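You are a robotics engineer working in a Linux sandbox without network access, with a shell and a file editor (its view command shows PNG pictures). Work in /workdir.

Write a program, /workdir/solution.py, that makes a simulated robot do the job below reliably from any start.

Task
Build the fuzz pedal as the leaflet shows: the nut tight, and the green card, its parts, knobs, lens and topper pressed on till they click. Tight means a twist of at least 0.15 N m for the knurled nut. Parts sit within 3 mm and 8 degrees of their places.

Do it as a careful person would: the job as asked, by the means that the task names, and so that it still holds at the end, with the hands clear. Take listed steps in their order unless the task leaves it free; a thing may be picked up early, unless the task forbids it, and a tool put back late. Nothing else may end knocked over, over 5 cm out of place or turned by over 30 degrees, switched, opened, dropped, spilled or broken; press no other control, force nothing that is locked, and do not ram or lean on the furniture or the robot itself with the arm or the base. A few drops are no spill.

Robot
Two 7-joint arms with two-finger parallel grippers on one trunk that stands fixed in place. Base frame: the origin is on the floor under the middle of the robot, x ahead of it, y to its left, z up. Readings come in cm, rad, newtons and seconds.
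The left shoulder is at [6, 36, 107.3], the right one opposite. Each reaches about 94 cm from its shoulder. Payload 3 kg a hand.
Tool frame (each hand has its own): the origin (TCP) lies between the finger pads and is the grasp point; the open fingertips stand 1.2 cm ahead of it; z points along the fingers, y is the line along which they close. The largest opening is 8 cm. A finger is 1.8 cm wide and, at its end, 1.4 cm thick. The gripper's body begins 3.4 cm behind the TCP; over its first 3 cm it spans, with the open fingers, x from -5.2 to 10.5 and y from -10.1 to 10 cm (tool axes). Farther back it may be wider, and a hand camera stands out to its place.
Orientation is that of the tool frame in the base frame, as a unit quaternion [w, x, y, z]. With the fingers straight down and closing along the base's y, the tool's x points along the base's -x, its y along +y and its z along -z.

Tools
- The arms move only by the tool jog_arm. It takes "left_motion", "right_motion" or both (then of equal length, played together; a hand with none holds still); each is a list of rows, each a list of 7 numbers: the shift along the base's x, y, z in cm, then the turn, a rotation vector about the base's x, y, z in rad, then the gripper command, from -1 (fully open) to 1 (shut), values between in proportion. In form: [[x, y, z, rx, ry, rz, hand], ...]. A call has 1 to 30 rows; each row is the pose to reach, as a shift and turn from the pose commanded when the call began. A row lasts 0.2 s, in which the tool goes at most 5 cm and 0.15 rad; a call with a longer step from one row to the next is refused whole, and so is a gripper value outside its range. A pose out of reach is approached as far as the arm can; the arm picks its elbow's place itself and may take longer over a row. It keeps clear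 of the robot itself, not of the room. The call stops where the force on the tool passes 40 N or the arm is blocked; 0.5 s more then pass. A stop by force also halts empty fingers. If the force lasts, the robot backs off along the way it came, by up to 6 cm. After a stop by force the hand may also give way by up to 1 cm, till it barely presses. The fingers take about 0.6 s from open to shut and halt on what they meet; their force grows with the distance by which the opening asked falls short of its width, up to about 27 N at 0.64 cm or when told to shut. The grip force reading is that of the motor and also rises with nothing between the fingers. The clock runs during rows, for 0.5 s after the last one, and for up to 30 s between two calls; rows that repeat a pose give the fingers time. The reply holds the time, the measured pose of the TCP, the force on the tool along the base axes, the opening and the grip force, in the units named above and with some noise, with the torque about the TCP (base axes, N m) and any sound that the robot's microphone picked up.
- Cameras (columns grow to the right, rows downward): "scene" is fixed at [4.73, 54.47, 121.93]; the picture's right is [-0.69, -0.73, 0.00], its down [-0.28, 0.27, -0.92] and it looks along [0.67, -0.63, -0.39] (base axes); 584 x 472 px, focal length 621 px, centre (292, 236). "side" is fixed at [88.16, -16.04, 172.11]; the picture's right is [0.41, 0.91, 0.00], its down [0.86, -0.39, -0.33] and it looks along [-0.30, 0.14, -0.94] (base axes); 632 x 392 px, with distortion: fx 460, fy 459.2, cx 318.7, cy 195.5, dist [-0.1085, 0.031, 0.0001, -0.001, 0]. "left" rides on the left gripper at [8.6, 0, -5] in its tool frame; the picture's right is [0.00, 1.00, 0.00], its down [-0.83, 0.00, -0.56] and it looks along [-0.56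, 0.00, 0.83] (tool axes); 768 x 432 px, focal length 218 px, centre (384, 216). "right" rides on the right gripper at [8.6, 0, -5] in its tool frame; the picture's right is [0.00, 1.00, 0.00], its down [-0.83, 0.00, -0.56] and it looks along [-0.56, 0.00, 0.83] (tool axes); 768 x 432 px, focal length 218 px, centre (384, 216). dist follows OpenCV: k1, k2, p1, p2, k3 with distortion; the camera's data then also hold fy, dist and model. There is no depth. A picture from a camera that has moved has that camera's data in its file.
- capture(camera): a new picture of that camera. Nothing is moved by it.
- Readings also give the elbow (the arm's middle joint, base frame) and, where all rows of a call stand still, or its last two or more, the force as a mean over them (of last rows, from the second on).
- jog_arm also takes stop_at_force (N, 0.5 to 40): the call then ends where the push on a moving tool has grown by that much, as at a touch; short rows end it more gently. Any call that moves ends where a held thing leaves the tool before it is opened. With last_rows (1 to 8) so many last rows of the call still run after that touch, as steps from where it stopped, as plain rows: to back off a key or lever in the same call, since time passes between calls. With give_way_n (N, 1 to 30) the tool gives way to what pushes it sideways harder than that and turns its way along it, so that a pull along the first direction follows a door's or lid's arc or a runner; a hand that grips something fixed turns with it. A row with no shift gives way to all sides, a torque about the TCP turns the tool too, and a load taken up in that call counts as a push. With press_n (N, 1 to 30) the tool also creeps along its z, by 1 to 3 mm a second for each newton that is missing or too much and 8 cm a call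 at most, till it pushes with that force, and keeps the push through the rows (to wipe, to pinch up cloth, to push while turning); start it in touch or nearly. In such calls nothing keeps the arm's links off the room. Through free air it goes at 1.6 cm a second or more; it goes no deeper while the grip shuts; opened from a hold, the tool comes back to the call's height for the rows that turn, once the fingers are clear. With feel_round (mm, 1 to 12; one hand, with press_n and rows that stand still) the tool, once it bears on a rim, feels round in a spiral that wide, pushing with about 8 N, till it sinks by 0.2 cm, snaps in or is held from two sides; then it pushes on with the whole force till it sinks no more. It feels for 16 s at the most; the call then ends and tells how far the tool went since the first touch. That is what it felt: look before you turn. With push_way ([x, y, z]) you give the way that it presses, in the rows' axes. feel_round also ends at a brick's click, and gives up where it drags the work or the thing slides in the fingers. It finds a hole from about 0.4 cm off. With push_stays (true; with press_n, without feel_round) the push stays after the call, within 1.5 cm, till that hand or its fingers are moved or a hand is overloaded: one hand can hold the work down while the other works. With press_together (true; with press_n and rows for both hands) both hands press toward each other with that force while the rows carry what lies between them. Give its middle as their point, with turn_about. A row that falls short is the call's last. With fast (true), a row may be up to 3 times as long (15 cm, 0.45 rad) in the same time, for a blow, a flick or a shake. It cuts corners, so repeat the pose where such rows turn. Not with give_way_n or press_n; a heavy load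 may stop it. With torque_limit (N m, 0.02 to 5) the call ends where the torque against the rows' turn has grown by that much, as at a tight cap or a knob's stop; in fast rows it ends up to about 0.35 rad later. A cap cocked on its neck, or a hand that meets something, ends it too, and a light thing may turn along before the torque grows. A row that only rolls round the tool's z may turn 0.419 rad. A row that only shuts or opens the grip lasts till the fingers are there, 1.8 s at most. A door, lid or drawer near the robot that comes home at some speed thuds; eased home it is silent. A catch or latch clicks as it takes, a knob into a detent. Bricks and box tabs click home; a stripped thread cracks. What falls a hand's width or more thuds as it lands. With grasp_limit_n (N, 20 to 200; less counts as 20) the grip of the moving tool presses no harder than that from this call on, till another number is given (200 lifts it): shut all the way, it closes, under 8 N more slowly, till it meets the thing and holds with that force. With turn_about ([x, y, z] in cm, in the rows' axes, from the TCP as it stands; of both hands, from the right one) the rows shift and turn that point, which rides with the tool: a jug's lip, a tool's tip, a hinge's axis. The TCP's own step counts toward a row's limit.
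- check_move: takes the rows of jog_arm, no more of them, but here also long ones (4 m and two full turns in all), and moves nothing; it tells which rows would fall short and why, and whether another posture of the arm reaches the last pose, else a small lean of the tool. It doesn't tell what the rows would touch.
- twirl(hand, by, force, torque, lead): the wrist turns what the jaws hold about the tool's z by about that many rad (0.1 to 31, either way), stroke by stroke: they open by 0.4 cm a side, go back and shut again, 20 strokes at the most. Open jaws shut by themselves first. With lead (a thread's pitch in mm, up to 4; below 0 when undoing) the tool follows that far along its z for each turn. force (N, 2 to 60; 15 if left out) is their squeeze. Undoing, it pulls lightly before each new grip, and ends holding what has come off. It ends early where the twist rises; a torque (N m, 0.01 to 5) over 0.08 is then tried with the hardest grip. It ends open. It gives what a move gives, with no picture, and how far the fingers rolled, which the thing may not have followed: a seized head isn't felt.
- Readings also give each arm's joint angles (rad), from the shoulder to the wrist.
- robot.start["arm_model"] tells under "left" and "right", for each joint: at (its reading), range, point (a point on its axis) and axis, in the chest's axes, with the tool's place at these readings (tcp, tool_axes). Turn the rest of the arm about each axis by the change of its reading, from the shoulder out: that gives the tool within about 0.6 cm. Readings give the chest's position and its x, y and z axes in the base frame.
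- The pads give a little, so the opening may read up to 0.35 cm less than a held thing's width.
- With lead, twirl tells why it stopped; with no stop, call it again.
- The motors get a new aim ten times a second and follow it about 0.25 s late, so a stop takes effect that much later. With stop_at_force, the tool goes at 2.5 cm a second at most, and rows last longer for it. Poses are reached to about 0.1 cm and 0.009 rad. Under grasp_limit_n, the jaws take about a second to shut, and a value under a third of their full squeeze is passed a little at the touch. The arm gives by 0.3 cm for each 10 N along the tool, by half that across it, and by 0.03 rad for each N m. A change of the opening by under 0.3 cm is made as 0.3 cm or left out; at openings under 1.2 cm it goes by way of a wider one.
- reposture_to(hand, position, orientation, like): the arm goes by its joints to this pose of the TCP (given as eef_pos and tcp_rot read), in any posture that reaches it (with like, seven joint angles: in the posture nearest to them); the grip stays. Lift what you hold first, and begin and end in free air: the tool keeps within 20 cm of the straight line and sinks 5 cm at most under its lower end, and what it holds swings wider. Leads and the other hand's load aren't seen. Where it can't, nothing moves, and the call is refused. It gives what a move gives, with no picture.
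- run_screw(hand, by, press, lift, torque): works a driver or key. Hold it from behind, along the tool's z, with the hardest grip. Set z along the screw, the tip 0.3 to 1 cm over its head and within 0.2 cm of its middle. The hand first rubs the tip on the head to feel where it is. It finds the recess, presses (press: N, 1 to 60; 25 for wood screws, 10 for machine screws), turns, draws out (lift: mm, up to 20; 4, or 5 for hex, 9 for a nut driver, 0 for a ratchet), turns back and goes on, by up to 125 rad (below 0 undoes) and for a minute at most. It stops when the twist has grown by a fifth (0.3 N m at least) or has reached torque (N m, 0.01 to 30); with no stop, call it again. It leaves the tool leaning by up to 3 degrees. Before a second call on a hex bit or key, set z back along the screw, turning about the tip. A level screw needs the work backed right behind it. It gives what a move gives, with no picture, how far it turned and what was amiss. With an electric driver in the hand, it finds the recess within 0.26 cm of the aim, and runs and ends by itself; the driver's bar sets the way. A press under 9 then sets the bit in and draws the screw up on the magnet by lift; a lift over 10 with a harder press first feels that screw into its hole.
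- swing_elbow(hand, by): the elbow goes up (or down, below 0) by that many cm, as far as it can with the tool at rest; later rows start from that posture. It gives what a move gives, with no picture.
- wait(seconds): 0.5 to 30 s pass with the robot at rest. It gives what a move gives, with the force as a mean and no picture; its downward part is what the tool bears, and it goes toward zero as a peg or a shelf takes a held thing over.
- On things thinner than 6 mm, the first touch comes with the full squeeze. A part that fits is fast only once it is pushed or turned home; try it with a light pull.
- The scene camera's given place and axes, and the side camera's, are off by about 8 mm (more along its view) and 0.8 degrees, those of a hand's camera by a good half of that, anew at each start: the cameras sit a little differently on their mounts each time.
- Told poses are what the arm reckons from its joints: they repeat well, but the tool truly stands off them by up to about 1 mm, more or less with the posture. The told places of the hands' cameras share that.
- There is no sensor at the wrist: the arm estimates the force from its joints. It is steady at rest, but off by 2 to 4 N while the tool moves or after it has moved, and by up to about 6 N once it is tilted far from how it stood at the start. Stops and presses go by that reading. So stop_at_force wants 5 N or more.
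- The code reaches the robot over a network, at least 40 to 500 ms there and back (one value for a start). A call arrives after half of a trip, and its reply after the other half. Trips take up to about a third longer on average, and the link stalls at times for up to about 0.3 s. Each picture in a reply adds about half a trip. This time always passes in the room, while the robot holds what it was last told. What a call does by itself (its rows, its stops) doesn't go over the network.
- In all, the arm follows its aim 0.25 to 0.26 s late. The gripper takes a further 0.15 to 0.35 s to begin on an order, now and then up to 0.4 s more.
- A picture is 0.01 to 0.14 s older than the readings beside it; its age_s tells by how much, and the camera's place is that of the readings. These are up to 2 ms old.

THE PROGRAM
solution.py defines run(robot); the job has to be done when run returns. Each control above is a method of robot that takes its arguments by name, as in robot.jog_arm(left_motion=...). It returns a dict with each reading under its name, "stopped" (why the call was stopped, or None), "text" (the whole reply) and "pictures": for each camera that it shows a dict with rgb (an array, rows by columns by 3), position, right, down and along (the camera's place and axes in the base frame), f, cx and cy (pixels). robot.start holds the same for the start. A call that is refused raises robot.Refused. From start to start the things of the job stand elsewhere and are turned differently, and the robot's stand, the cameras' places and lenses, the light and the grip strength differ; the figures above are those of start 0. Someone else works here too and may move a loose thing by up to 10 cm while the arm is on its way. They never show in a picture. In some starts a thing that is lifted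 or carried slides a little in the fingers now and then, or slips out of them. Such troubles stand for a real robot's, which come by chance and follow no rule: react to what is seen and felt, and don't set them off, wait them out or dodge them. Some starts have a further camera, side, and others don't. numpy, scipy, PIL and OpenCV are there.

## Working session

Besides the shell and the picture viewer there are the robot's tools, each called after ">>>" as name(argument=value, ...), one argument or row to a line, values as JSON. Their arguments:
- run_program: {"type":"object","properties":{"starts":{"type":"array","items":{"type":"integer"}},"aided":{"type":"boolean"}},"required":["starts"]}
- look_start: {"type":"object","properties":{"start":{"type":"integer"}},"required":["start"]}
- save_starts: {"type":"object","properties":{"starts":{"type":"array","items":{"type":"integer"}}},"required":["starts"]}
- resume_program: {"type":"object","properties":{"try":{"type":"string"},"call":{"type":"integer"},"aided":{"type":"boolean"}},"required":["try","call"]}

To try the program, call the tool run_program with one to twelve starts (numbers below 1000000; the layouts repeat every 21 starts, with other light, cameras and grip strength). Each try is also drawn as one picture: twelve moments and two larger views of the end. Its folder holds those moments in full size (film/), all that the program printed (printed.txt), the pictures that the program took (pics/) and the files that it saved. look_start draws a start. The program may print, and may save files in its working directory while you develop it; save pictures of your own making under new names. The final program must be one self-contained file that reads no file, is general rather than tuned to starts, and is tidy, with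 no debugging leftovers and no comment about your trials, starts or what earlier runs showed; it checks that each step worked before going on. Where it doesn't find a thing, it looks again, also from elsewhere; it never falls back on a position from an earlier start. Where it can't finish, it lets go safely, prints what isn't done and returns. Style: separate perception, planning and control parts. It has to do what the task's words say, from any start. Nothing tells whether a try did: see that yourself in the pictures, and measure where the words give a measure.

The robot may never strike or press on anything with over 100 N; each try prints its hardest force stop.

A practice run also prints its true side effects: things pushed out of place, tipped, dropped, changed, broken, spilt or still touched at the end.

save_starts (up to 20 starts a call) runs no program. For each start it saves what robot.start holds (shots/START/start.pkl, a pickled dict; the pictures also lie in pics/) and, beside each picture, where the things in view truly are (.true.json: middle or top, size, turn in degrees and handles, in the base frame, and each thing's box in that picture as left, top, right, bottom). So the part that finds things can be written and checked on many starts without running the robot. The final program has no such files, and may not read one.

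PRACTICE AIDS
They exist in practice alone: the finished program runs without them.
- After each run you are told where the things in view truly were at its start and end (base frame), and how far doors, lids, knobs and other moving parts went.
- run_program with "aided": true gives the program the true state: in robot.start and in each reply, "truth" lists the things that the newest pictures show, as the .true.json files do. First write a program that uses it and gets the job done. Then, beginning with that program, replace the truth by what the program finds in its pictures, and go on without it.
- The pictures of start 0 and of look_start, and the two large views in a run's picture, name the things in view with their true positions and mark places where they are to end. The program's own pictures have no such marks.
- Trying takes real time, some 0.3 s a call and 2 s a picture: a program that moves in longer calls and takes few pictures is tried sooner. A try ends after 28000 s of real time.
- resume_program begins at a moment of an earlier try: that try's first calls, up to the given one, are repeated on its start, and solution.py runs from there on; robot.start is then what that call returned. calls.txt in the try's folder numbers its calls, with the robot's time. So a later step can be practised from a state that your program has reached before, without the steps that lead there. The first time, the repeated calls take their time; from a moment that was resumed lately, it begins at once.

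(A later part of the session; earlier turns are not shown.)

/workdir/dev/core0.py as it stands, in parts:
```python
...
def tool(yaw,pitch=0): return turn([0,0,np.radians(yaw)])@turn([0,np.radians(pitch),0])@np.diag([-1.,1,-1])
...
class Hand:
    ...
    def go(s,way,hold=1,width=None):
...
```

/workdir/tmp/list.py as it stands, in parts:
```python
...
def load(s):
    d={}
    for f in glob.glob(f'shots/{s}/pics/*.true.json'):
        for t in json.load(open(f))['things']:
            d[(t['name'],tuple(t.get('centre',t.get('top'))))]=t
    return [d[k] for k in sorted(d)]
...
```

```bash
cd /workdir; cat src/45_match.py src/50_bench.py; cat dev/src.py
```

```text
class Thing:
    """A part as it was last seen."""

    def __init__(self, kind, pose, score=0.0):
        self.kind, self.pose, self.score = kind, pose, score


def resting_turns(kind):
    """The ways a small part may lie on a level top."""
    def around(rot, span):
        return [spin(yaw) @ rot for yaw in range(0, span, 15)]

    if not kind.round:
        rolls = (0, 90) if kind.blank or kind.either_way_up else (0, 90, 180, 270)
        turns = [rot for roll in rolls for rot in around(spin(roll, X), 360 if kind.keyed else 180)]
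        return turns + (around(spin(90, Y), 180) if kind.blank else [])
    turns = around(np.eye(3), 360) if kind.keyed else [np.eye(3)]
    if not kind.either_way_up:
        turns.append(spin(180, X))
    if kind.size[2] > 0.4 * kind.size[0]:
        turns += [rot for roll in ((0, 90, 180, 270) if kind.keyed else (0,))
                  for rot in around(spin(90, Y) @ spin(roll), 180 if kind.either_way_up else 360)]
    return turns


def settle(kind, rot, places, ground):
    """The height of a turned part's middle at each place, and whether a step would prop it up there."""
    skin = kind.skin @ rot.T
    skin = skin[skin[:, 2] < skin[:, 2].min() + 1.3]
    skin = skin[np.argsort(skin[:, 2])][::1 + len(skin) // 150]
    inset = skin[:, :2] * (1 - 0.17 / np.maximum(np.linalg.norm(skin[:, :2], axis=1, keepdims=True), 0.17))
    under = ground.at(places[:, None, :2] + inset)
    heights = (under - skin[:, 2]).max(1)
    above = heights[:, None] + skin[:, 2]
    touching = above - under < 0.25
    step = np.where(touching, under, 0).max(1) - np.where(touching, under, np.inf).min(1)
    beside = (ground.at(places[:, None, :2] + 1.15 * skin[:, :2]) > above).any(1)
    return heights, (step > 0.25) | (beside & (above[:, 0] - under[:, 0] < 0.1))


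def likeness(kind, turns, middles, views, blockers=(), soft=False):
    """Scores poses of a part by the edges and colours in some views; middles holds a row of positions for each turn."""
    turns = np.array(turns)
    anchors = middles[:, middles.shape[1] // 2][:, None]
    sums = {}

    def turned(vectors):
        return vectors @ turns.transpose(0, 2, 1)

    def in_sight(view, points):
        flat = points.reshape(-1, 3)
        hidden = ~view.sees(flat)
        for shape, pose in blockers:
            hidden |= shape.hides(pose.local(view.eye.pos), pose.local(flat), -0.12)
        return ~hidden.reshape(points.shape[:2])

    def gather(name, image, uv, weights, moves, directions=None):
        used = np.arange(len(turns))[:, None], np.argsort(-weights, axis=1)[:, :max(1, (weights > 0).sum(1).max())]
        values = pick_pixels(image, uv[used].astype(np.float32)[:, None] + moves[:, :, None])
        weights, weight = weights[used][..., None].astype(np.float32), weights.sum(1, keepdims=True)
        if directions is None:
            total = (values @ weights)[..., 0]
        else:  # edges that run only one way, as along a line, count for less
            directions = directions[used].astype(np.float32)
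            values = values[..., 0] * directions[:, None, :, 0] + values[..., 1] * directions[:, None, :, 1]
            centred = directions - (directions * weights).sum(1, keepdims=True) / (weight[..., None] + 1e-6)
            total = (values @ weights)[..., 0] - 0.6 * np.linalg.norm(values @ (centred * weights), axis=2)
        old = sums.get(name, (0, 0))
        sums[name] = old[0] + total, old[1] + weight

    def mean(name, prior, doubt):
        total, weight = sums.get(name, (0, 0))
        return (total + prior * doubt) / (weight + doubt)

    samples = kind.shape.samples
    points, tangents, first, second = (turned(samples[:, i:i + 3]) for i in (0, 3, 6, 9))
    points = points + anchors
    painted_on = (samples[:, 6:9] == samples[:, 9:12]).all(1)
    for view in views:
        scale = view.scale(anchors[0, 0])
        trust = min(scale, 20) / 20
        moves = (view.project(middles) - view.project(anchors)).astype(np.float32)
        toward = unit(view.eye.pos - points)
        a, b = (first * toward).sum(2), (second * toward).sum(2)
        outline = (a > 0) != (b > 0)
        inner = ramp(np.minimum(a, b), 0.1, 0.4) * np.where(painted_on, 1, 0.5) * (samples[:, 12] == 0)
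        uv, n = view.edge_normals(points, tangents)
        length = np.linalg.norm(view.project(points + 0.01 * tangents) - uv, axis=2) / (0.01 * scale)
        weights = trust * in_sight(view, points) * np.minimum(length, 1)
        gather("edges", view.soft_edges if soft else view.edges, uv, weights * np.where(outline, 1, inner), moves, doubled(n))
        if kind.tint not in ("light", "blue") and len(kind.shape.planes) == 1:
            outward = n * np.sign(((uv - view.project(anchors)) * n).sum(2, keepdims=True))
            gather("beyond", view.tint(kind.tint), uv + 2.5 * outward, weights * outline, moves)
        for tint, probes in kind.probes.items():
            spots = turned(probes[:, :3]) + anchors
            facing = ramp((turned(probes[:, 3:]) * unit(view.eye.pos - spots)).sum(2), 0.15, 0.5)
            gather(tint, view.tint(tint), view.project(spots), trust * facing * in_sight(view, spots), moves)
    marks = sum(0.25 * (mean(tint, 0.4, 0.5) - 0.4) for tint in kind.probes if tint != kind.tint)
    colour = mean(kind.tint, 0.0, 0.5)
    return mean("edges", 0.0, 6.0) * (0.4 + 0.6 * colour) + 0.4 * (colour - 1) - 0.4 * mean("beyond", 0.0, 1.0) + marks


def score_pose(kind, pose, views, blockers=()):
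    return float(likeness(kind, [pose.rot], pose.pos[None, None], views, blockers)[0, 0])


def match_part(kind, flat, leans, near, radius, views, ground, blockers):
    """The pose near a point in which a part best explains the views: in one of the flat turns, or leaning."""
    turns = flat + [lean @ rot for lean in leans for rot in flat[::1 + len(flat) // 60]]
    places = np.asarray(near) * [1, 1, 0] + grid(radius, max(0.14, radius / 7))
    heights, propped = map(np.array, zip(*(settle(kind, rot, places, ground) for rot in turns)))
    middles = places + heights[..., None] * Z
    scores = likeness(kind, turns, middles, views, blockers, soft=True)
    scores[len(flat):] -= ~propped[len(flat):]
    order = [i for i in np.argsort(-scores.max(1)) if scores[i].max() > scores.max() - 0.25]
    found = []
    for i in [i for i in order if i < len(flat)][:5] + [i for i in order if i >= len(flat)][:4]:
        leaning = i >= len(flat)
        play = (0.2, 0.2, 0.15, 10, 10, 10) if leaning else (0.2, 0.2, 0.04, 0, 0, 10)
        pose, _ = fit(kind.shape, Pose(middles[i, scores[i].argmax()], turns[i]), views, play,
                      (3, 2, 2) if kind.radius < 2 else (5, 4, 3, 2, 2), blockers=blockers)
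        found.append(Thing(kind, pose, score_pose(kind, pose, views, blockers) - (0.03 if leaning else 0)))
    return max(found, key=lambda thing: thing.score)
def top_view(views, image_of, points):
    """The weighted mean, over the views that see them, of some picture's values at points; and the weight."""
    total, weight = np.zeros((2, *points.shape[:-1]), np.float32)
    for view in views:
        uv = view.project(points)
        trust = pick_pixels(view.clear, uv) * (15 / np.linalg.norm(points - view.eye.pos, axis=-1)) ** 3
        total += trust * pick_pixels(image_of(view), uv)
        weight += trust
    return total / (weight + 1e-3), weight


def ring_cue(views, points, kind):
    """How well the edges at each point, at the height of a standing tube's top, form that top's rings."""
    samples = kind.shape.samples
    samples = samples[(samples[:, 2] > kind.half - 0.01) & (samples[:, 12] == 0)][::2]
    total, weight = np.zeros((2, *points.shape[:-1]), np.float32)
    for view in views:
        trust = view.sees(points) * (15 / np.linalg.norm(points - view.eye.pos, axis=-1)) ** 3
        near = trust > 0.2
        for sample in samples:
            uv, n = view.edge_normals(points[near] + sample[:3] * [1, 1, 0], sample[3:6])
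            total[near] += trust[near] * (pick_pixels(view.soft_edges, uv) * doubled(n)).sum(1)
        weight += trust * near * len(samples)
    return total / (weight + 0.1)


def peaks(values, floor, apart):
    """Rows and columns of the local maxima above a floor, the highest first."""
    size = 2 * apart + 1
    found = np.argwhere((values >= cv2.dilate(values, np.ones((size, size), np.uint8))) & (values > floor))
    kept = []
    for cell in found[np.argsort(-values[tuple(found.T)])]:
        if all(np.abs(cell - other).max() > apart for other in kept):
            kept.append(cell)
    return kept


def find_mat(views):
    """The blue mat's pose and how well it matched, from views taken high above the bench."""
    step, best = 0.5, (-np.inf, None)
    ticks = np.arange(-60, 60, step)
    plane = np.stack(np.broadcast_arrays(ticks[:, None], ticks[None, :], 0.0), -1)
    for yaw in range(-20, 21, 4):
        points = Pose([60, 0, MAT_Z], spin(yaw))(plane)
        blue, weight = top_view(views, lambda view: view.tint("blue"), points)
        votes = (blue - 0.35) * (weight > 0.005)
        inner, outer = (cv2.boxFilter(votes, -1, tuple(int(n) | 1 for n in size[::-1] / step), normalize=False,
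                                      borderType=cv2.BORDER_CONSTANT) for size in (MAT_SIZE, MAT_SIZE + 4))
        score = (inner - 2 * (outer - inner)) * step ** 2 / MAT_SIZE.prod()
        if score.max() > best[0]:
            best = score.max(), Pose(points[np.unravel_index(score.argmax(), score.shape)], spin(yaw))
    return fit(MAT, best[1], views, (1, 1, 0, 0, 0, 3), (8, 6, 4, 3))[0], best[0]


class Bench:
    """What is known to stand where."""

    SURE = 0.3

    def __init__(self, mat):
        self.mat = self.pedal = mat
        self.loose, self.fitted = [], []

    def solids(self, but=None):
        """Shape and pose of everything known."""
        return ([(MAT, self.mat), (NEST, self.pedal)] + [(t.kind.shape, self.pedal @ t.pose) for t in self.fitted]
                + [(t.kind.shape, t.pose) for t in self.loose if t is not but])

    def large_solids(self, kind):
        """What a part of this kind may stand on or hide behind."""
        return ([(MAT, self.mat), (NEST, self.pedal)] + [(t.kind.shape, self.pedal @ t.pose) for t in self.fitted]
                + [(t.kind.shape, t.pose) for t in self.loose if t.kind.radius > 5 and t.kind is not kind])

    def relief(self, solids, centre, reach, cell=0.05):
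        relief = Relief(centre, reach, cell)
        for shape, pose in solids:
            relief.add(shape, pose)
        return relief

    def missing(self, kind):
        return kind.count - sum(thing.kind is kind for thing in self.loose + self.fitted)

    def locate_pedal(self, views, play=0.3):
        """Measures the pedal anew by whatever of it is built; returns the share of its edges that were met."""
        shape = Shape().joined(NEST, Pose())
        for thing in self.fitted:
            shape.joined(thing.kind.shape, thing.pose, edges=thing.kind.radius > 5)
        blockers = [(t.kind.shape, t.pose) for t in self.loose if t.kind.radius > 2]
        pose, met = fit(shape, self.pedal, views, (play, play, 0.03, 0.1, 0.1, 5 * play), (5, 4, 3, 2, 2), blockers=blockers)
        if met > 0.3:
            self.pedal = Pose([*pose.pos[:2], MAT_Z], spin(pose.yaw))
        return met

    def match(self, kind, near, views, radius=0.7, turns=None):
        """Looks for a part round a point."""
        views = [view for view in views if view.sees(np.array([[*near[:2], MAT_Z + 0.5]]))[0]]
        views = sorted(views, key=lambda view: np.linalg.norm(view.eye.pos - near))[:4]
        if not views:
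            return Thing(kind, Pose(near), -1.0)
        solids = self.large_solids(kind)
        offset, leans = self.mat.local(near)[:2], []
        if turns is None and np.all(np.abs(offset) < MAT_SIZE / 2 + kind.radius + radius / 2):
            for axis in np.flatnonzero(np.abs(offset) > MAT_SIZE / 2 - 0.3 - radius):
                hinge = np.cross(Z, self.mat.rot[:, axis] * np.sign(offset[axis]))
                leans += [spin(degrees, hinge) for degrees in (20, 38)]
        return match_part(kind, turns or resting_turns(kind), leans, near, radius, views,
                          self.relief(solids, near, kind.radius + radius + 1), solids)

    def search_area(self):
        """Points over the part of the bench where the kit may lie, each a little above what it would lie on."""
        step = 0.2
        plane = self.mat(np.stack(np.broadcast_arrays(np.arange(-13.6, 15.1, step)[:, None],
                                                      np.arange(-44, 48, step)[None, :], 0.0), -1))
        plane[..., 2] = self.relief(self.large_solids(None), self.mat.pos, np.array([30, 55]), step).at(plane)
        return plane

    def find_large(self, kind, views):
        """The card or the cover, found as the largest patch of its colour."""
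        points = self.search_area()
        points[..., 2] = MAT_Z + max(1.0, kind.size[2])
        patch = top_view(views, lambda view: view.tint(kind.tint), points)[0] > 0.6
        patch = cv2.morphologyEx(patch.astype(np.uint8), cv2.MORPH_CLOSE, np.ones((5, 5), np.uint8))
        count, labels, stats, _ = cv2.connectedComponentsWithStats(patch)
        found = [Thing(kind, self.mat, -1.0)]
        for index in np.argsort(-stats[1:, cv2.CC_STAT_AREA])[:2] + 1:
            if stats[index, cv2.CC_STAT_AREA] > 300:
                middle, sides, angle = cv2.minAreaRect(points[labels == index][:, :2].astype(np.float32))
                yaw = angle + 90 * (sides[1] > sides[0])
                turns = [spin(yaw + half + more) for half in (0, 180) for more in range(-6, 7, 3)]
                found.append(self.match(kind, np.array([*middle, MAT_Z]), views, 1.4, turns))
        return max(found, key=lambda thing: thing.score)

    def sightings(self, kinds, views):
        """Every likely part of these kinds in the views, the likeliest first."""
        points = self.search_area() + 0.7 * Z
        speckle, weight = top_view(views, lambda view: view.speckle, points)
        free = weight > 0.1
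        for pose, size in [(t.pose, t.kind.size) for t in self.loose]:
            free &= (np.abs(pose.local(points)) > size / 2 + 0.2)[..., :2 if pose.tilt < 45 else 3].any(-1)
        found = []
        for kind in kinds:
            tint = top_view(views, lambda view: view.tint("navy" if "navy" in kind.probes else kind.tint), points)[0]
            spread = 1.5 * min(kind.size[:2].prod() ** 0.5, 2.6)
            cues = [0.3 * (blur(tint, spread) - blur(tint, 2.2 * spread)), blur(speckle * ramp(tint, 0.1, 0.5), spread)]
            if kind.round and kind.either_way_up:
                cues.append(0.3 * ring_cue(views, points + (kind.size[2] - 0.7) * Z, kind))
            places = []
            for cue in cues:
                for cell in peaks(cue * free, 0.02, 4)[:2 * kind.count + 6]:
                    if all(np.linalg.norm(points[tuple(cell)] - other) > 0.45 for other in places):
                        places.append(points[tuple(cell)])
            found += [self.match(kind, place, views, 0.8 if kind.radius < 2 else 1.4) for place in places]
        return sorted(found, key=lambda thing: -thing.score)

    def take_stock(self, views, kinds):
        """Adds the parts of these kinds that the views show and that are not yet accounted for."""
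        kinds = [kind for kind in kinds if self.missing(kind) > 0]
        for kind in kinds:
            if kind.radius > 5:
                thing = self.find_large(kind, views)
                if thing.score > 0.15:
                    self.loose.append(thing)
        for thing in self.sightings([kind for kind in kinds if kind.radius < 5], views):
            taken = [t.pose.pos for t in self.loose] + [self.pedal(t.pose.pos) for t in self.fitted]
            if thing.score > 0.15 and self.missing(thing.kind) > 0 and all(
                    np.linalg.norm(thing.pose.pos - other) > 0.85 for other in taken):
                self.loose.append(thing)
import glob,pickle,sys,time
for _f in sorted(glob.glob('/workdir/src/*.py')): exec(compile(open(_f).read(),_f,'exec'))
np.set_printoptions(suppress=True,precision=3,linewidth=170)
RUNS=sorted(glob.glob('/workdir/runs/01[78]*/log.pkl'))
def draw(view,items,centre,half=60,k=4,gamma=0.8):
    u,v=view.project(np.array(centre,float)); u,v=int(u)-half,int(v)-half
    a=cv2.copyMakeBorder(view.raw,400,400,400,400,cv2.BORDER_CONSTANT); u=int(np.clip(u,-400,768+400-2*half)); v=int(np.clip(v,-400,432+400-2*half))
    a=a[v+400:v+400+2*half,u+400:u+400+2*half,::-1]
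    a=cv2.resize((255*(a/255.)**gamma).astype(np.uint8),None,fx=k,fy=k,interpolation=cv2.INTER_CUBIC)
    for shape,pose,*col in items:
        p,_=visible_samples(shape,pose,view)
        for q in (view.project(p)-[u,v]+.5)*k-.5: cv2.circle(a,tuple((q*16).astype(int).tolist()),18,col[0] if col else (255,0,255),-1,cv2.LINE_AA,4)
    return a[::-1,::-1].copy()
def sheet(ims,cols,out='/workdir/tmp/a.png'):
    ims=list(ims)
    while len(ims)%cols: ims.append(ims[0]*0)
    cv2.imwrite(out,np.vstack([np.hstack(ims[i:i+cols]) for i in range(0,len(ims),cols)]))
def label(a,t,y=14): cv2.putText(a,t,(3,y),0,0.45,(0,0,0),3); cv2.putText(a,t,(3,y),0,0.45,(0,255,255),1); return a
def load(f):
    MT=pickle.load(open('/workdir/tmp/mounts.pkl','rb'))
    log,T,m=pickle.load(open(f,'rb')); C={}
    for s in ('left','right'): C[s]=Camera(); C[s].mount=Pose(*MT[f,s])
    V=[View(p,C[p['side']],p['width']) for p in log]
    for v,p in zip(V,log): v.tag,v.side,v.at=p['tag'],p['side'],p['at']
    for s in C: balance_colours(C[s],[v for v in V if v.side==s and v.tag in('over','survey')])
    return V,T,m
def ortho(view,c,z,hx,hy,ppc=40,gamma=0.7,ticks=True):
    xs=c[0]+hx-(np.arange(int(2*hx*ppc))+.5)/ppc; ys=c[1]+hy-(np.arange(int(2*hy*ppc))+.5)/ppc
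    P=np.stack(np.broadcast_arrays(xs[:,None],ys[None,:],np.float64(z)),-1)
    a=cv2.remap(view.raw,*view.project(P).astype(np.float32).transpose(2,0,1),cv2.INTER_CUBIC)[...,::-1]
    a=np.ascontiguousarray((255*(a/255.)**gamma).astype(np.uint8))
    if ticks:
        for i in range(-int(hx),int(hx)+1):
            for j in range(-int(hy),int(hy)+1):
                cv2.circle(a,(int((hy-j)*ppc),int((hx-i)*ppc)),2 if i==j==0 else 1,(255,0,255),-1)
    return a
def pic(path,camera=None,opening=8):
    import json
    p=json.load(open(path[:-4]+'.json')); p['rgb']=cv2.imread(path)[...,::-1].copy()
    return View(p,camera or Camera(),opening)
```

```bash
cd /workdir; cat dev/core0.py; cat solution.py | head -80
```

```text
import numpy as np, cv2, pickle
from scipy.spatial.transform import Rotation
UP=np.array([0,0,1.]); SHOULDER={'left':np.array([6,36,107.3]),'right':np.array([6,-36,107.3])}
MOUNT=np.array([8.6,0,-5.])
def turn(v): return Rotation.from_rotvec(v).as_matrix()
def tool(yaw,pitch=0): return turn([0,0,np.radians(yaw)])@turn([0,np.radians(pitch),0])@np.diag([-1.,1,-1])
def stretch(side,pos,rot):
    w=pos-20.7*rot[:,2]-SHOULDER[side]; along=w@rot[:,2]
    return np.hypot(np.linalg.norm(w-along*rot[:,2])-8.8,along)
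class Hand:
    def __init__(s,robot,side):
        s.robot,s.side=robot,side; s.read(robot.start); s.pos,s.rot=s.at.copy(),s.at_rot; s.grip=-1.; s.yaw=s.pitch=0.
    def read(s,r):
        s.at=np.array(r[s.side+'_eef_pos'],float); w,x,y,z=r[s.side+'_tcp_rot']; s.at_rot=Rotation.from_quat([x,y,z,w]).as_matrix(); s.width=r[s.side+'_width']
    def go(s,way,hold=1,width=None):
        if width is not None: s.grip=1-width/4
        poses=[]; a=np.array([*s.pos,s.yaw,s.pitch])
        for b in way:
            b=np.array(b,float); n=int(max(1,np.ceil(np.linalg.norm(b[:3]-a[:3])/4.5),np.ceil(np.linalg.norm(b[3:]-a[3:])/8)))
            poses+=[a+(b-a)*i/n for i in range(1,n+1)]; a=b
        poses+=[a]*hold
        for i in range(0,len(poses),30):
            part=poses[i:i+30]
            rows=[[*map(float,q[:3]-s.pos),*map(float,Rotation.from_matrix(tool(*q[3:])@s.rot.T).as_rotvec()),s.grip] for q in part]
            r=s.robot.jog_arm(**{s.side+'_motion':rows}); s.read(r)
            s.pos,s.rot=part[-1][:3],tool(*part[-1][3:]); s.yaw,s.pitch=part[-1][3:]
            if r['stopped'] or 'out of reach' in r['text']:
                print('STOP',r['stopped'],a); s.pos,s.rot=s.at.copy(),s.at_rot
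    def look(s,log,tag):
        r=s.robot.capture(camera=s.side); p=dict(r['pictures'][s.side])
        p.update(tag=tag,side=s.side,width=s.width,at=s.at,at_rot=s.at_rot,cmd=s.pos,truth=r.get('truth')); log.append(p); return p
import sys; sys.path.insert(0,'/workdir/dev')
from core0 import *
def run(robot):
    H={s:Hand(robot,s) for s in ('left','right')}; log=[]; T={}
    rng=np.random.default_rng(1)
    def note(tr):
        for t in tr or []: T[(t['name'],tuple(t.get('centre',t.get('top'))))]=t
    note(robot.start['truth'])
    def view(h,cam,yaw,pitch,tag,width=None,lift=None):
        R=tool(yaw,pitch); p=np.array(cam,float)-R@MOUNT
        while stretch(h.side,p,R)>69.5:
            d=SHOULDER[h.side]-p; d[2]=0; p+=0.5*d/np.linalg.norm(d)
        way=[[*p,yaw,pitch]]
        if lift: way=[[*h.pos[:2],lift,h.yaw,h.pitch],[*p[:2],lift,yaw,pitch]]+way
        h.go(way,hold=2,width=width); q=h.look(log,tag); note(q['truth'])
    H['right'].go([[42,-52,102,0,0]]); H['left'].go([[50,18,104,0,0]],hold=2); note(H['left'].look(log,'over')['truth'])
    card=[t for t in T.values() if 'card' in t['name']][0]['centre']; m=np.array([card[0],card[1]-19.2,76])
    for side,ys in (('left',(38,26,14)),('right',(-3,-16,-29))):
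        h=H[side]
        if side=='right': h.go([[50,-22,104,0,0]],hold=2); note(h.look(log,'over')['truth'])
        for x,yy,w in ((-8,ys,8),(5,ys[::-1],3)):
            for y in yy: view(h,m+[x,y,17],0,20,'survey',w)
        # turned views for checking the calibration
        c=m+([-2,14,0] if side=='left' else [-2,-3,0])
        for yaw in ((60,-60,-120,-180) if side=='left' else (-60,60,120,180)):
            R=tool(yaw,0); view(h,c+[0,0,9]+R@MOUNT,yaw,0,'turn',5.5)
        h.go([[*h.pos,0,0]])
        if side=='right':
            G=[]
            for p in log[-10:-4]:
                a=cv2.GaussianBlur(p['rgb'].astype(np.float32),(0,0),1.5); g=(a[...,1]-np.maximum(a[...,0],a[...,2]))/(a[...,1]+20)>0.15
                v,u=np.nonzero(g); d=np.outer((u-383.5)/p['f'],p['right'])+np.outer((v-215.5)/p['f'],p['down'])+p['along']
                X=p['position']+d*((76.8-p['position'][2])/d[:,2:]); ok=(abs(X[:,0]-m[0])<14)&(X[:,1]<m[1]-4)&(X[:,1]>m[1]-38)&(d[:,2]<0)
                if ok.sum()>60: G.append(np.median(X[ok],0))
            if G: note([dict(name='topper',centre=list(np.median(G,0).round(1)),yaw=0,tilt=0,size=[2.2,2.2,1.3])])
        for t in list(T.values()):
            c=np.array(t.get('centre',t.get('top')),float)
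            if (c[1]>m[1])!=(side=='left') or any(k in t['name'] for k in ('card','cover','base')): continue
            s=76 if abs(c[0]-m[0])<11 and abs(c[1]-m[1])<32.8 else 75
            g=np.array([c[0],c[1],s]); far=c[0]-m[0]>6; near=abs(c[1]-m[1]-12)<22
            z=7 if near else 3
            view(h,g+[-2.5,0,z+8.3],0,20,'nadir:%s:%.1f:%.1f'%(t['name'],*c[:2]),8,lift=85.5)
            yaw=0 if far else float(rng.choice([-60,-30,30,60])); pit=15 if far else 0
            view(h,g+[0,0,z+1.5]+tool(yaw,pit)@MOUNT,yaw,pit,'near:%s:%.1f:%.1f'%(t['name'],*c[:2]),4.5,lift=85.5 if near else None)
        h.go([[*h.pos[:2],92,h.yaw,h.pitch],[42,52 if side=='left' else -52,102,0,0]])
    for p in log: p['truth']=None
    pickle.dump((log,list(T.values()),m),open('log.pkl','wb')); print(len(log))
```

```bash
cd /workdir; cat dev/t_stock.py; ls runs | tail -50 | tr '\n' ' '; ls dev; cat tmp/list.txt | head -60
```

```text
exec(open('/workdir/dev/src.py').read())
for f in [f for f in RUNS if len(sys.argv)<2 or any(f[-10:-8].endswith(a) for a in sys.argv[1:])]:
    V,T,m=load(f); t0=time.time()
    ov=[v for v in V if v.tag=='over']
    mat,sc=find_mat([View(dict(rgb=v.raw,f=v.focal,cx=384,cy=216,position=(v.hand@CAMERA_MOUNT).pos,right=(v.hand@CAMERA_MOUNT).rot[:,0],down=(v.hand@CAMERA_MOUNT).rot[:,1],along=(v.hand@CAMERA_MOUNT).rot[:,2]),Camera(),8) for v in ov])
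    s=f[-10:-8]
    S=[v for v in V if v.tag=='survey']
    mat,met=fit(MAT,mat,S,(1,1,0,0,0,2),(12,8,5,3,2)); B=Bench(mat); mp=B.locate_pedal(S)
    pass
    B.take_stock(S,KINDS.values()); s+=f' {time.time()-t0:.0f}s'
    used=set(); sc=[]
    for th in B.loose:
        d=[np.linalg.norm((np.array(t['centre'])-th.pose.pos)[:2 if th.kind.name in('card','topper') else 3])+(9 if th.kind.name.split()[-1] not in t['name'] else 0) for t in T]; i=int(np.argmin(d)); used.add(i)
        yawbad=th.kind.keyed and th.pose.tilt<10 and abs(wrap(th.pose.yaw-T[i]['yaw']-90))>10
        if d[i]>(.35 if th.kind.name!='topper' else 1.3) or yawbad: s+=f'\n    BAD {th.kind.name} {(th.pose.pos-m).round(1)} s{th.score:.2f} d{d[i]:.2f} tilt {th.pose.tilt:.0f}/{T[i]["tilt"]} yaw {wrap(th.pose.yaw-T[i]["yaw"]-90):.0f}'
        sc.append((round(th.score,2),th.kind.name))
    s+=f'  low {sorted(sc)[:3]} missing {[k.name for k in KINDS.values() if B.missing(k)]}'
    for i,t in enumerate(T):
        if i not in used and not any(np.linalg.norm(np.array(t['centre'])-u['centre'])>0 and u['name']==t['name'] and sum(w['name']==t['name'] for w in T)>dict(knob=3,spacer=4,capacitor=2).get(t['name'].split()[-1],1) for u in T): s+=f'\n    MISS {t["name"]} {(np.array(t["centre"])-m).round(1)} t{t["tilt"]}'+str([(k.name,round(B.match(k,np.array(t['centre']),S).score,2)) for k in KINDS.values() if k.name.split()[-1] in t['name']])
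    print(s,flush=True)
003_start3 004_start0 005_start0 006_start0 007_start3 008_start3 009_start3 010_start3 011_start3 012_start3 013_start1 014_start1 015_start1 016_start1 017_start10 017_start8 018_start42 018_start43 018_start44 018_start47 018_start48 018_start51 018_start54 018_start55 018_start56 018_start57 018_start58 018_start59 __pycache__
ba.py
collect.py
core0.py
dims.py
fing.py
fing2.py
lib0.py
mont.py
mounts.py
probe.py
src.py
t_match.py
t_stock.py
--- start 0 4
  board spacer         [58.9, 27.6, 75.9] yaw 53.0 tilt 0 [75.0, 76.9] 
  board spacer         [62.7, 29.9, 75.9] yaw -2.0 tilt 0 [75.0, 76.9] 
  board spacer         [75.3, 13.0, 75.9] yaw -28.0 tilt 0 [75.0, 76.9] 
  board spacer         [75.7, 26.8, 75.5] yaw -73.0 tilt 90 [74.8, 76.1] 
  chip                 [72.0, -31.8, 76.4] yaw 117.0 tilt 0 [76.0, 76.8] 
  film capacitor       [53.9, -24.8, 76.4] yaw -163.0 tilt 90 [76.0, 76.8] 
  film capacitor       [67.8, -34.7, 76.4] yaw 66.0 tilt 90 [76.0, 76.8] 
  knurled nut          [56.3, -38.2, 76.4] yaw 90.0 tilt 0 [76.0, 76.8] 
  lamp lens            [61.4, -37.0, 76.5] yaw -15.0 tilt 0 [76.0, 77.1] 
  pedal battery        [72.4, 21.3, 76.9] yaw 8.0 tilt 0 [76.0, 77.7] 
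  pedal circuit card   [64.2, 12.2, 78.8] yaw -90.0 tilt 0 [76.9, 80.7] 
  pedal cover          [63.2, 3.1, 77.8] yaw 87.0 tilt 0 [76.0, 79.7] 
  pedal knob           [52.4, -31.8, 75.9] yaw -92.0 tilt 90 [74.6, 77.2] 
  pedal knob           [64.2, -22.0, 76.7] yaw -90.0 tilt 0 [76.0, 77.5] 
  pedal knob           [73.8, -36.5, 76.7] yaw 92.0 tilt 0 [76.0, 77.5] 
  switch washer        [70.0, -28.5, 77.0] yaw -90.0 tilt 0 [76.9, 77.2] 
--- start 1 4
  board spacer         [53.1, 9.2, 75.9] yaw -169.0 tilt 0 [75.0, 76.9] 
  board spacer         [54.9, 18.6, 76.9] yaw 160.0 tilt 0 [76.0, 77.9] 
  board spacer         [57.1, 27.0, 75.9] yaw 142.0 tilt 0 [75.0, 76.9] 
  board spacer         [73.1, 11.2, 76.9] yaw -137.0 tilt 0 [76.0, 77.9] 
  chip                 [53.8, -30.0, 76.4] yaw -46.0 tilt 0 [76.0, 76.8] 
  film capacitor       [64.4, -20.5, 76.6] yaw -90.0 tilt 0 [76.0, 77.2] 
  film capacitor       [76.0, -25.9, 75.6] yaw 7.0 tilt 180 [75.0, 76.2] 
  knurled nut          [58.3, -44.2, 76.4] yaw 13.0 tilt 0 [76.0, 76.8] 
  lamp lens            [64.7, -43.5, 76.5] yaw 122.0 tilt 0 [76.0, 77.1] 
  pedal battery        [71.1, 18.6, 76.9] yaw -95.0 tilt 0 [76.0, 77.7] 
  pedal circuit card   [64.2, 7.2, 78.8] yaw -90.0 tilt 0 [76.9, 80.7] 
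  pedal cover          [62.2, -4.3, 77.8] yaw -90.0 tilt 0 [76.0, 79.7] 
  pedal knob           [52.3, -39.3, 75.7] yaw 28.0 tilt 0 [75.0, 76.5] 
  pedal knob           [52.3, -19.9, 75.7] yaw -121.0 tilt 0 [75.0, 76.5] 
  pedal knob           [57.3, -36.0, 76.7] yaw 53.0 tilt 0 [76.0, 77.5] 
  switch washer        [70.0, -33.5, 77.0] yaw -90.0 tilt 0 [76.9, 77.2] 
--- start 2 4
  board spacer         [44.2, 32.0, 75.9] yaw -14.0 tilt 0 [75.0, 76.9] 
  board spacer         [47.5, 30.4, 76.9] yaw 28.0 tilt 0 [76.0, 77.9] 
  board spacer         [58.2, 23.2, 76.9] yaw -163.0 tilt 0 [76.0, 77.9] 
  board spacer         [65.4, 15.4, 75.9] yaw 17.0 tilt 0 [75.0, 76.9] 
  chip                 [64.3, -26.6, 76.4] yaw 51.0 tilt 0 [76.0, 76.8] 
  film capacitor       [57.5, -32.1, 76.4] yaw 166.0 tilt 90 [76.0, 76.8] 
  film capacitor       [62.7, -30.4, 76.4] yaw 158.0 tilt 90 [76.0, 76.8] 
  knurled nut          [52.2, -28.4, 76.4] yaw 71.0 tilt 0 [76.0, 76.8] 
  lamp lens            [65.8, -12.1, 75.6] yaw -92.0 tilt 90 [74.9, 76.4] 
  pedal battery        [62.6, 30.5, 76.9] yaw -147.0 tilt 0 [76.0, 77.7] 
  pedal circuit card   [54.2, 17.2, 78.8] yaw -90.0 tilt 0 [76.9, 80.7] 
  pedal cover          [54.2, 8.8, 77.8] yaw -90.0 tilt 0 [76.0, 79.7] 
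  pedal knob           [41.6, -12.6, 75.9] yaw -78.0 tilt 90 [74.8, 77.0] 
  pedal knob           [42.6, -15.5, 75.7] yaw -20.0 tilt 0 [75.0, 76.5] 
  pedal knob           [60.0, -17.0, 76.7] yaw -90.0 tilt 0 [76.0, 77.5] 
  switch washer        [60.0, -23.5, 77.0] yaw -90.0 tilt 0 [76.9, 77.2] 
--- start 3 4
  board spacer         [50.4, 25.0, 76.9] yaw -99.0 tilt 0 [76.0, 77.9] 
  board spacer         [52.6, 31.6, 75.9] yaw -110.0 tilt 0 [75.0, 76.9] 
  board spacer         [56.4, 28.2, 75.9] yaw -35.0 tilt 0 [75.0, 76.9] 
  board spacer         [65.5, 27.9, 75.9] yaw -61.0 tilt 0 [75.0, 76.9] 
  chip                 [65.4, -15.5, 77.0] yaw -90.0 tilt 0 [76.6, 77.4] 
  film capacitor       [50.1, -36.7, 76.4] yaw -128.0 tilt 90 [76.0, 76.8] 
  film capacitor       [56.7, -38.9, 76.4] yaw 38.0 tilt 90 [76.0, 76.8] 
  knurled nut          [59.2, -28.5, 76.4] yaw -90.0 tilt 0 [76.0, 76.8] 
```

```bash
cd /workdir; cat tmp/list.py; cat > tmp/l2.py <<'E'
import glob,json,numpy as np
ab={'board spacer':'sp','chip':'ch','film capacitor':'cap','knurled nut':'nut','lamp lens':'len','pedal battery':'bat','pedal cover':'cov','pedal knob':'kn','switch washer':'wa'}
for s in range(21):
    T={}
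    for f in glob.glob(f'/workdir/shots/{s}/pics/*.true.json'):
        d=json.load(open(f)); d=d if isinstance(d,list) else d.get('things',d)
        for t in d: T[t['name'],tuple(t.get('centre',t.get('top')))]=t
    c=[t for t in T.values() if 'card' in t['name']][0]['centre']; m=np.array([c[0],c[1]-19.2,76])
    out=f'{s} mat {m[0]:.0f},{m[1]:.0f}:'
    for t in sorted(T.values(),key=lambda t:t['name']):
        if t['name'] not in ab: continue
        p=np.array(t.get('centre',t.get('top')))-m
        edge=abs(p[0])>9 or abs(p[1])>31.5
        if t['tilt']>3 or edge and (abs(abs(p[0])-10.5)<1.7 or p[0]>12.4) or t['name']=='pedal cover' and abs(p[1]-10.8)+abs(p[0])>.3: out+=f" {ab[t['name']]}({p[0]:.1f},{p[1]:.0f},{p[2]:.1f})t{t['tilt']:.0f}"
    print(out)
E
python3 tmp/l2.py
```

```text
import json,glob,sys
def load(s):
    d={}
    for f in glob.glob(f'shots/{s}/pics/*.true.json'):
        for t in json.load(open(f))['things']:
            d[(t['name'],tuple(t.get('centre',t.get('top'))))]=t
    return [d[k] for k in sorted(d)]
if __name__=='__main__':
  for s in range(0,24):
    T=load(s)
    card=[t for t in T if 'card' in t['name']][0]
    cx,cy=card['centre'][:2]
    out=[]
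    for t in T:
        n=t['name'].split()[-1][:4]
        out.append('%s(%.1f,%.1f,%.1f y%d%s)'%(n,t['centre'][0]-cx,t['centre'][1]-cy,t['centre'][2],t['yaw'],' T%d'%t['tilt'] if t['tilt'] else ''))
    print(s,len(T),card['centre'],' '.join(out))
0 mat 64,-7: sp(11.1,20,-0.1)t0 sp(11.5,34,-0.5)t90 cap(3.6,-28,0.4)t90 cap(-10.3,-18,0.4)t90 cov(-1.0,10,1.8)t0 kn(9.6,-30,0.7)t0 kn(-11.8,-25,-0.1)t90
1 mat 64,-12: sp(-11.1,21,-0.1)t0 sp(-9.3,31,0.9)t0 ch(-10.4,-18,0.4)t0 cap(11.8,-14,-0.4)t180 cov(-2.0,8,1.8)t0 kn(-11.9,-27,-0.3)t0 kn(-11.9,-8,-0.3)t0
2 mat 54,-2: sp(11.2,17,-0.1)t0 sp(-10.0,34,-0.1)t0 ch(10.1,-25,0.4)t0 cap(8.5,-28,0.4)t90 cap(3.3,-30,0.4)t90 len(11.6,-10,-0.4)t90 kn(-11.6,-14,-0.3)t0 kn(-12.6,-11,-0.1)t90
3 mat 59,-7: sp(-8.8,32,0.9)t0 cap(-9.1,-30,0.4)t90 cap(-2.5,-32,0.4)t90 bat(13.3,25,-0.1)t0
4 mat 54,-12: sp(-10.1,25,0.9)t0 sp(-8.8,38,-0.1)t0 ch(10.3,0,0.4)t0 cap(-9.4,0,0.4)t90 cap(-11.5,-20,-0.6)t90 nut(-10.1,-31,0.4)t0 bat(13.2,29,-0.1)t0 kn(-12.5,-10,-0.1)t90
5 mat 69,3: sp(12.5,17,-0.1)t0 sp(-10.0,36,-0.1)t0 sp(10.5,36,-0.1)t0 cap(2.0,-31,0.4)t90 cap(-12.8,-12,-0.6)t90 nut(-11.5,-24,-0.1)t27 bat(-9.4,28,0.9)t0
6 mat 54,3: sp(11.6,18,-0.1)t0 sp(11.8,25,-0.1)t0 sp(9.7,34,-0.1)t0 ch(10.0,0,0.4)t0 cap(11.6,-21,-0.4)t0 nut(-11.3,-27,0.0)t31 len(9.6,-25,0.5)t0 cov(-3.9,8,1.8)t0 kn(-11.5,-20,-0.1)t86
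7 mat 54,-12: sp(-9.7,19,0.9)t0 cap(4.2,-32,0.4)t90 cap(-11.7,-11,-0.6)t90 nut(-11.0,-27,0.1)t38 kn(-11.6,-22,-0.3)t0
8 mat 59,-12: sp(-9.4,25,0.9)t0 sp(13.6,28,-0.1)t0 cap(-12.2,-8,-0.6)t90 cap(-12.8,-2,-0.6)t90 nut(-11.4,-19,-0.1)t28 len(9.8,-24,0.5)t0 bat(11.4,14,0.6)t18 kn(-11.7,-14,0.1)t37
9 mat 64,-7: sp(11.1,20,-0.1)t0 ch(-10.3,-0,0.4)t0 cap(12.1,-24,-0.4)t0 bat(10.9,25,0.8)t23 cov(-5.5,8,1.8)t0 kn(-9.9,-27,0.7)t0 kn(-10.4,-10,0.7)t0
10 mat 74,-7: sp(-9.9,37,-0.1)t0 sp(10.4,24,0.9)t0 ch(10.4,-17,0.4)t0 cap(2.0,-29,0.4)t90 cap(-11.2,-8,-0.3)t43 len(-11.7,-18,-0.5)t0 kn(-12.8,-1,-0.1)t90 kn(-12.5,-27,-0.1)t87
11 mat 54,-2: sp(-10.0,21,0.9)t0 cap(-11.7,-22,-0.6)t90 cap(-7.4,-30,0.4)t90 kn(10.1,-24,0.7)t0
12 mat 69,8: sp(-9.9,19,0.9)t0 sp(13.0,21,-0.1)t0 ch(-10.2,-10,0.4)t0 cap(12.3,-14,-0.1)t90 cap(-9.8,-17,0.4)t90 len(-11.7,-2,-0.5)t0 bat(-9.3,37,-0.1)t0
13 mat 69,-7: sp(13.5,30,-0.1)t0 cap(9.8,-27,0.4)t90 len(-11.4,-20,-0.5)t0 bat(-3.6,35,0.3)t28 kn(-11.4,-25,-0.1)t90
14 mat 49,-2: sp(13.8,25,-0.1)t0 sp(9.2,23,0.9)t0 sp(9.1,15,0.9)t0 cap(5.0,-30,0.4)t90 cap(-11.1,-10,0.0)t90 len(-12.2,-28,-0.4)t90 kn(-11.7,-24,-0.3)t0 kn(-11.8,-19,-0.3)t0
15 mat 54,-7: ch(13.3,-17,-0.6)t90 cap(2.6,-28,0.4)t90 cap(-11.6,-20,-0.6)t90 nut(-11.5,-13,-0.1)t27 len(-11.8,-29,-0.5)t0 bat(-10.2,19,0.9)t0 kn(10.1,-0,0.7)t0 kn(9.1,-31,0.7)t0
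16 mat 49,8: sp(10.1,25,0.9)t0 sp(12.2,27,-0.1)t0 sp(9.5,20,0.9)t0 sp(12.8,31,-0.5)t90 ch(9.6,1,0.4)t0 cap(-11.4,-2,-0.6)t90 len(-11.2,-25,-0.5)t0 cov(-6.2,11,1.8)t0 kn(-12.7,-18,-0.1)t90
17 mat 64,-2: sp(10.5,35,-0.1)t0 sp(12.5,15,-0.1)t0 ch(12.5,-14,-0.6)t90 cap(6.2,-26,0.4)t90 cap(-3.7,-33,0.4)t90 nut(-11.1,-18,0.1)t35 kn(-9.5,-30,0.7)t0 kn(-12.5,-2,-0.1)t90 kn(9.4,-32,0.7)t0
18 mat 64,-7: sp(13.7,23,-0.1)t0 cap(-11.9,-14,-0.6)t90 cap(-0.4,-25,0.4)t90 nut(11.2,-31,0.0)t32 len(-11.7,-2,-0.5)t0 bat(9.1,32,0.9)t0 kn(9.2,-26,0.7)t0
19 mat 59,-7: sp(14.2,26,-0.1)t0 cap(3.2,-28,0.4)t90 cap(-9.6,1,0.4)t90 len(10.2,-27,0.5)t0
20 mat 69,-7: sp(13.3,17,-0.1)t0 ch(-11.1,-12,0.0)t90 cap(-9.6,-0,0.4)t90 nut(-10.1,-27,0.4)t0 bat(-10.3,24,0.9)t0 kn(10.3,-29,0.7)t0
```

View /workdir/start0/pics/000_scene.png

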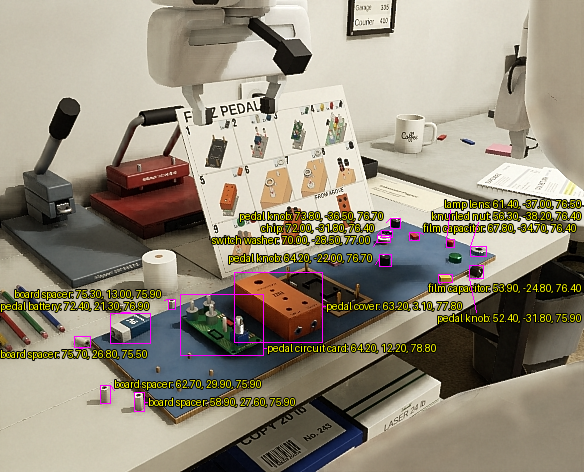

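```bash
cd /workdir; cp solution.py dev/collect_last.py; cat > solution.py <<'E'
import sys,re; sys.path.insert(0,'/workdir/dev')
from core0 import *
def run(robot):
    H={s:Hand(robot,s) for s in ('left','right')}; out=[]
    H['right'].go([[42,-52,102,0,0]])
    for side in ('left','right'):
        h=H[side]; sg=1 if side=='left' else -1
        h.go([[50,15*sg,90,0,0]],hold=2)
        for x in (37,46,56,66,76):
          for y in (-10,10,30,45):
            for pitch in (-32,0,25,51):
              for d in (1,-1):
                aims=[[x,y*sg,77.5,0,0]]+[[x,y*sg,77.5,d*a,pitch] for a in range(0,241,15)]
                rows=[[*map(float,np.array(q[:3])-h.pos),*map(float,Rotation.from_matrix(tool(*q[3:])@h.rot.T).as_rotvec()),-1] for q in aims]
                r=robot.check_move(**{side+'_motion':rows})
                out.append((side,aims,r['text'],{k:v for k,v in r.items() if k not in('text','pictures')}))
        h.go([[42,52*sg,102,0,0]])
    pickle.dump(out,open('scan.pkl','wb'))
E
```

```text
(no output)
```

>>> run_program(
  starts=[3],
  aided=true,
)

```text
start 3: the program ran to its end; ended at 89 s after 325 calls; force stops 0; side effects: none; picture: runs/019_start3/film.png
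truly, at the start (base frame, cm): pedal battery middle [72.5, 18.0, 75.9], turned -12.0 degrees; board spacer middle [56.4, 28.2, 75.9], turned -35.0 degrees; board spacer middle [65.5, 27.9, 75.9], turned -61.0 degrees; board spacer middle [50.4, 25.0, 76.9], turned -99.0 degrees; board spacer middle [52.6, 31.6, 75.9], turned -110.0 degrees; pedal cover middle [59.2, 3.8, 77.8], turned -90.0 degrees; switch washer middle [65.0, -28.5, 77.0], turned -90.0 degrees; pedal circuit card middle [59.2, 12.2, 78.8], turned -90.0 degrees; chip middle [65.4, -15.5, 77.0], turned -90.0 degrees; film capacitor middle [50.1, -36.7, 76.4], turned -128.0 degrees; film capacitor middle [56.7, -38.9, 76.4], turned 38.0 degrees; knurled nut middle [59.2, -28.5, 76.4], turned -90.0 degrees; pedal knob middle [64.1, -34.7, 76.7], turned -142.0 degrees; pedal knob middle [58.4, -34.7, 76.7], turned 85.0 degrees; pedal knob middle [51.4, -31.1, 76.7], turned 24.0 degrees; lamp lens middle [68.0, -36.8, 76.5], turned -167.0 degrees
truly, at the end (base frame, cm): pedal battery middle [72.5, 18.0, 75.9], turned -12.0 degrees; board spacer middle [56.4, 28.2, 75.9], turned -35.0 degrees; board spacer middle [65.5, 27.9, 75.9], turned -61.0 degrees; board spacer middle [50.4, 25.0, 76.9], turned -99.0 degrees; board spacer middle [52.6, 31.6, 75.9], turned -110.0 degrees; pedal cover middle [59.2, 3.8, 77.8], turned -90.0 degrees; switch washer middle [65.0, -28.5, 77.0], turned -90.0 degrees; pedal circuit card middle [59.2, 12.2, 78.8], turned -90.0 degrees; chip middle [65.4, -15.5, 77.0], turned -90.0 degrees; film capacitor middle [50.1, -36.7, 76.4], turned -128.0 degrees; film capacitor middle [56.7, -38.9, 76.4], turned 38.0 degrees; knurled nut middle [59.2, -28.5, 76.4], turned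 -90.0 degrees; pedal knob middle [64.1, -34.7, 76.7], turned -142.0 degrees; pedal knob middle [58.4, -34.7, 76.7], turned 85.0 degrees; pedal knob middle [51.4, -31.1, 76.7], turned 24.0 degrees; lamp lens middle [68.0, -36.8, 76.5], turned -167.0 degrees
```

```bash
cd /workdir; python3 - <<'E'
import pickle,collections,re
o=pickle.load(open('runs/019_start3/scan.pkl','rb'))
c=collections.Counter(re.sub(r'-?\d+(\.\d+)?','N',re.sub(r'(row[s]? )[\d, and-]+',r'\1N',t))[:330] for _,_,t,_ in o)
for t,n in c.most_common(4): print(n,t,'\n')
print(o[5][2][:1500]); print(o[5][3].keys())
E
```

```text
80 every row is in reach 

56 left hand would fall short: row N(row N: joint N at its end (N is at the shoulder); short by N cm and N rad; another posture of the arm reaches the last pose) 

54 right hand would fall short: row N(row N: joint N at its end (N is at the shoulder); short by N cm and N rad; another posture of the arm reaches the last pose) 

36 right hand would fall short: row N(row N: joint N, N at its end (N is at the shoulder); short by N cm and N rad; another posture of the arm reaches the last pose) 

left hand would fall short: row 15 (row 15: joint 7 at its end (1 is at the shoulder); short by 0.0 cm and 0.663 rad; another posture of the arm reaches the last pose)
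dict_keys(['stopped', 'left hand would fall short', 'truth'])
```

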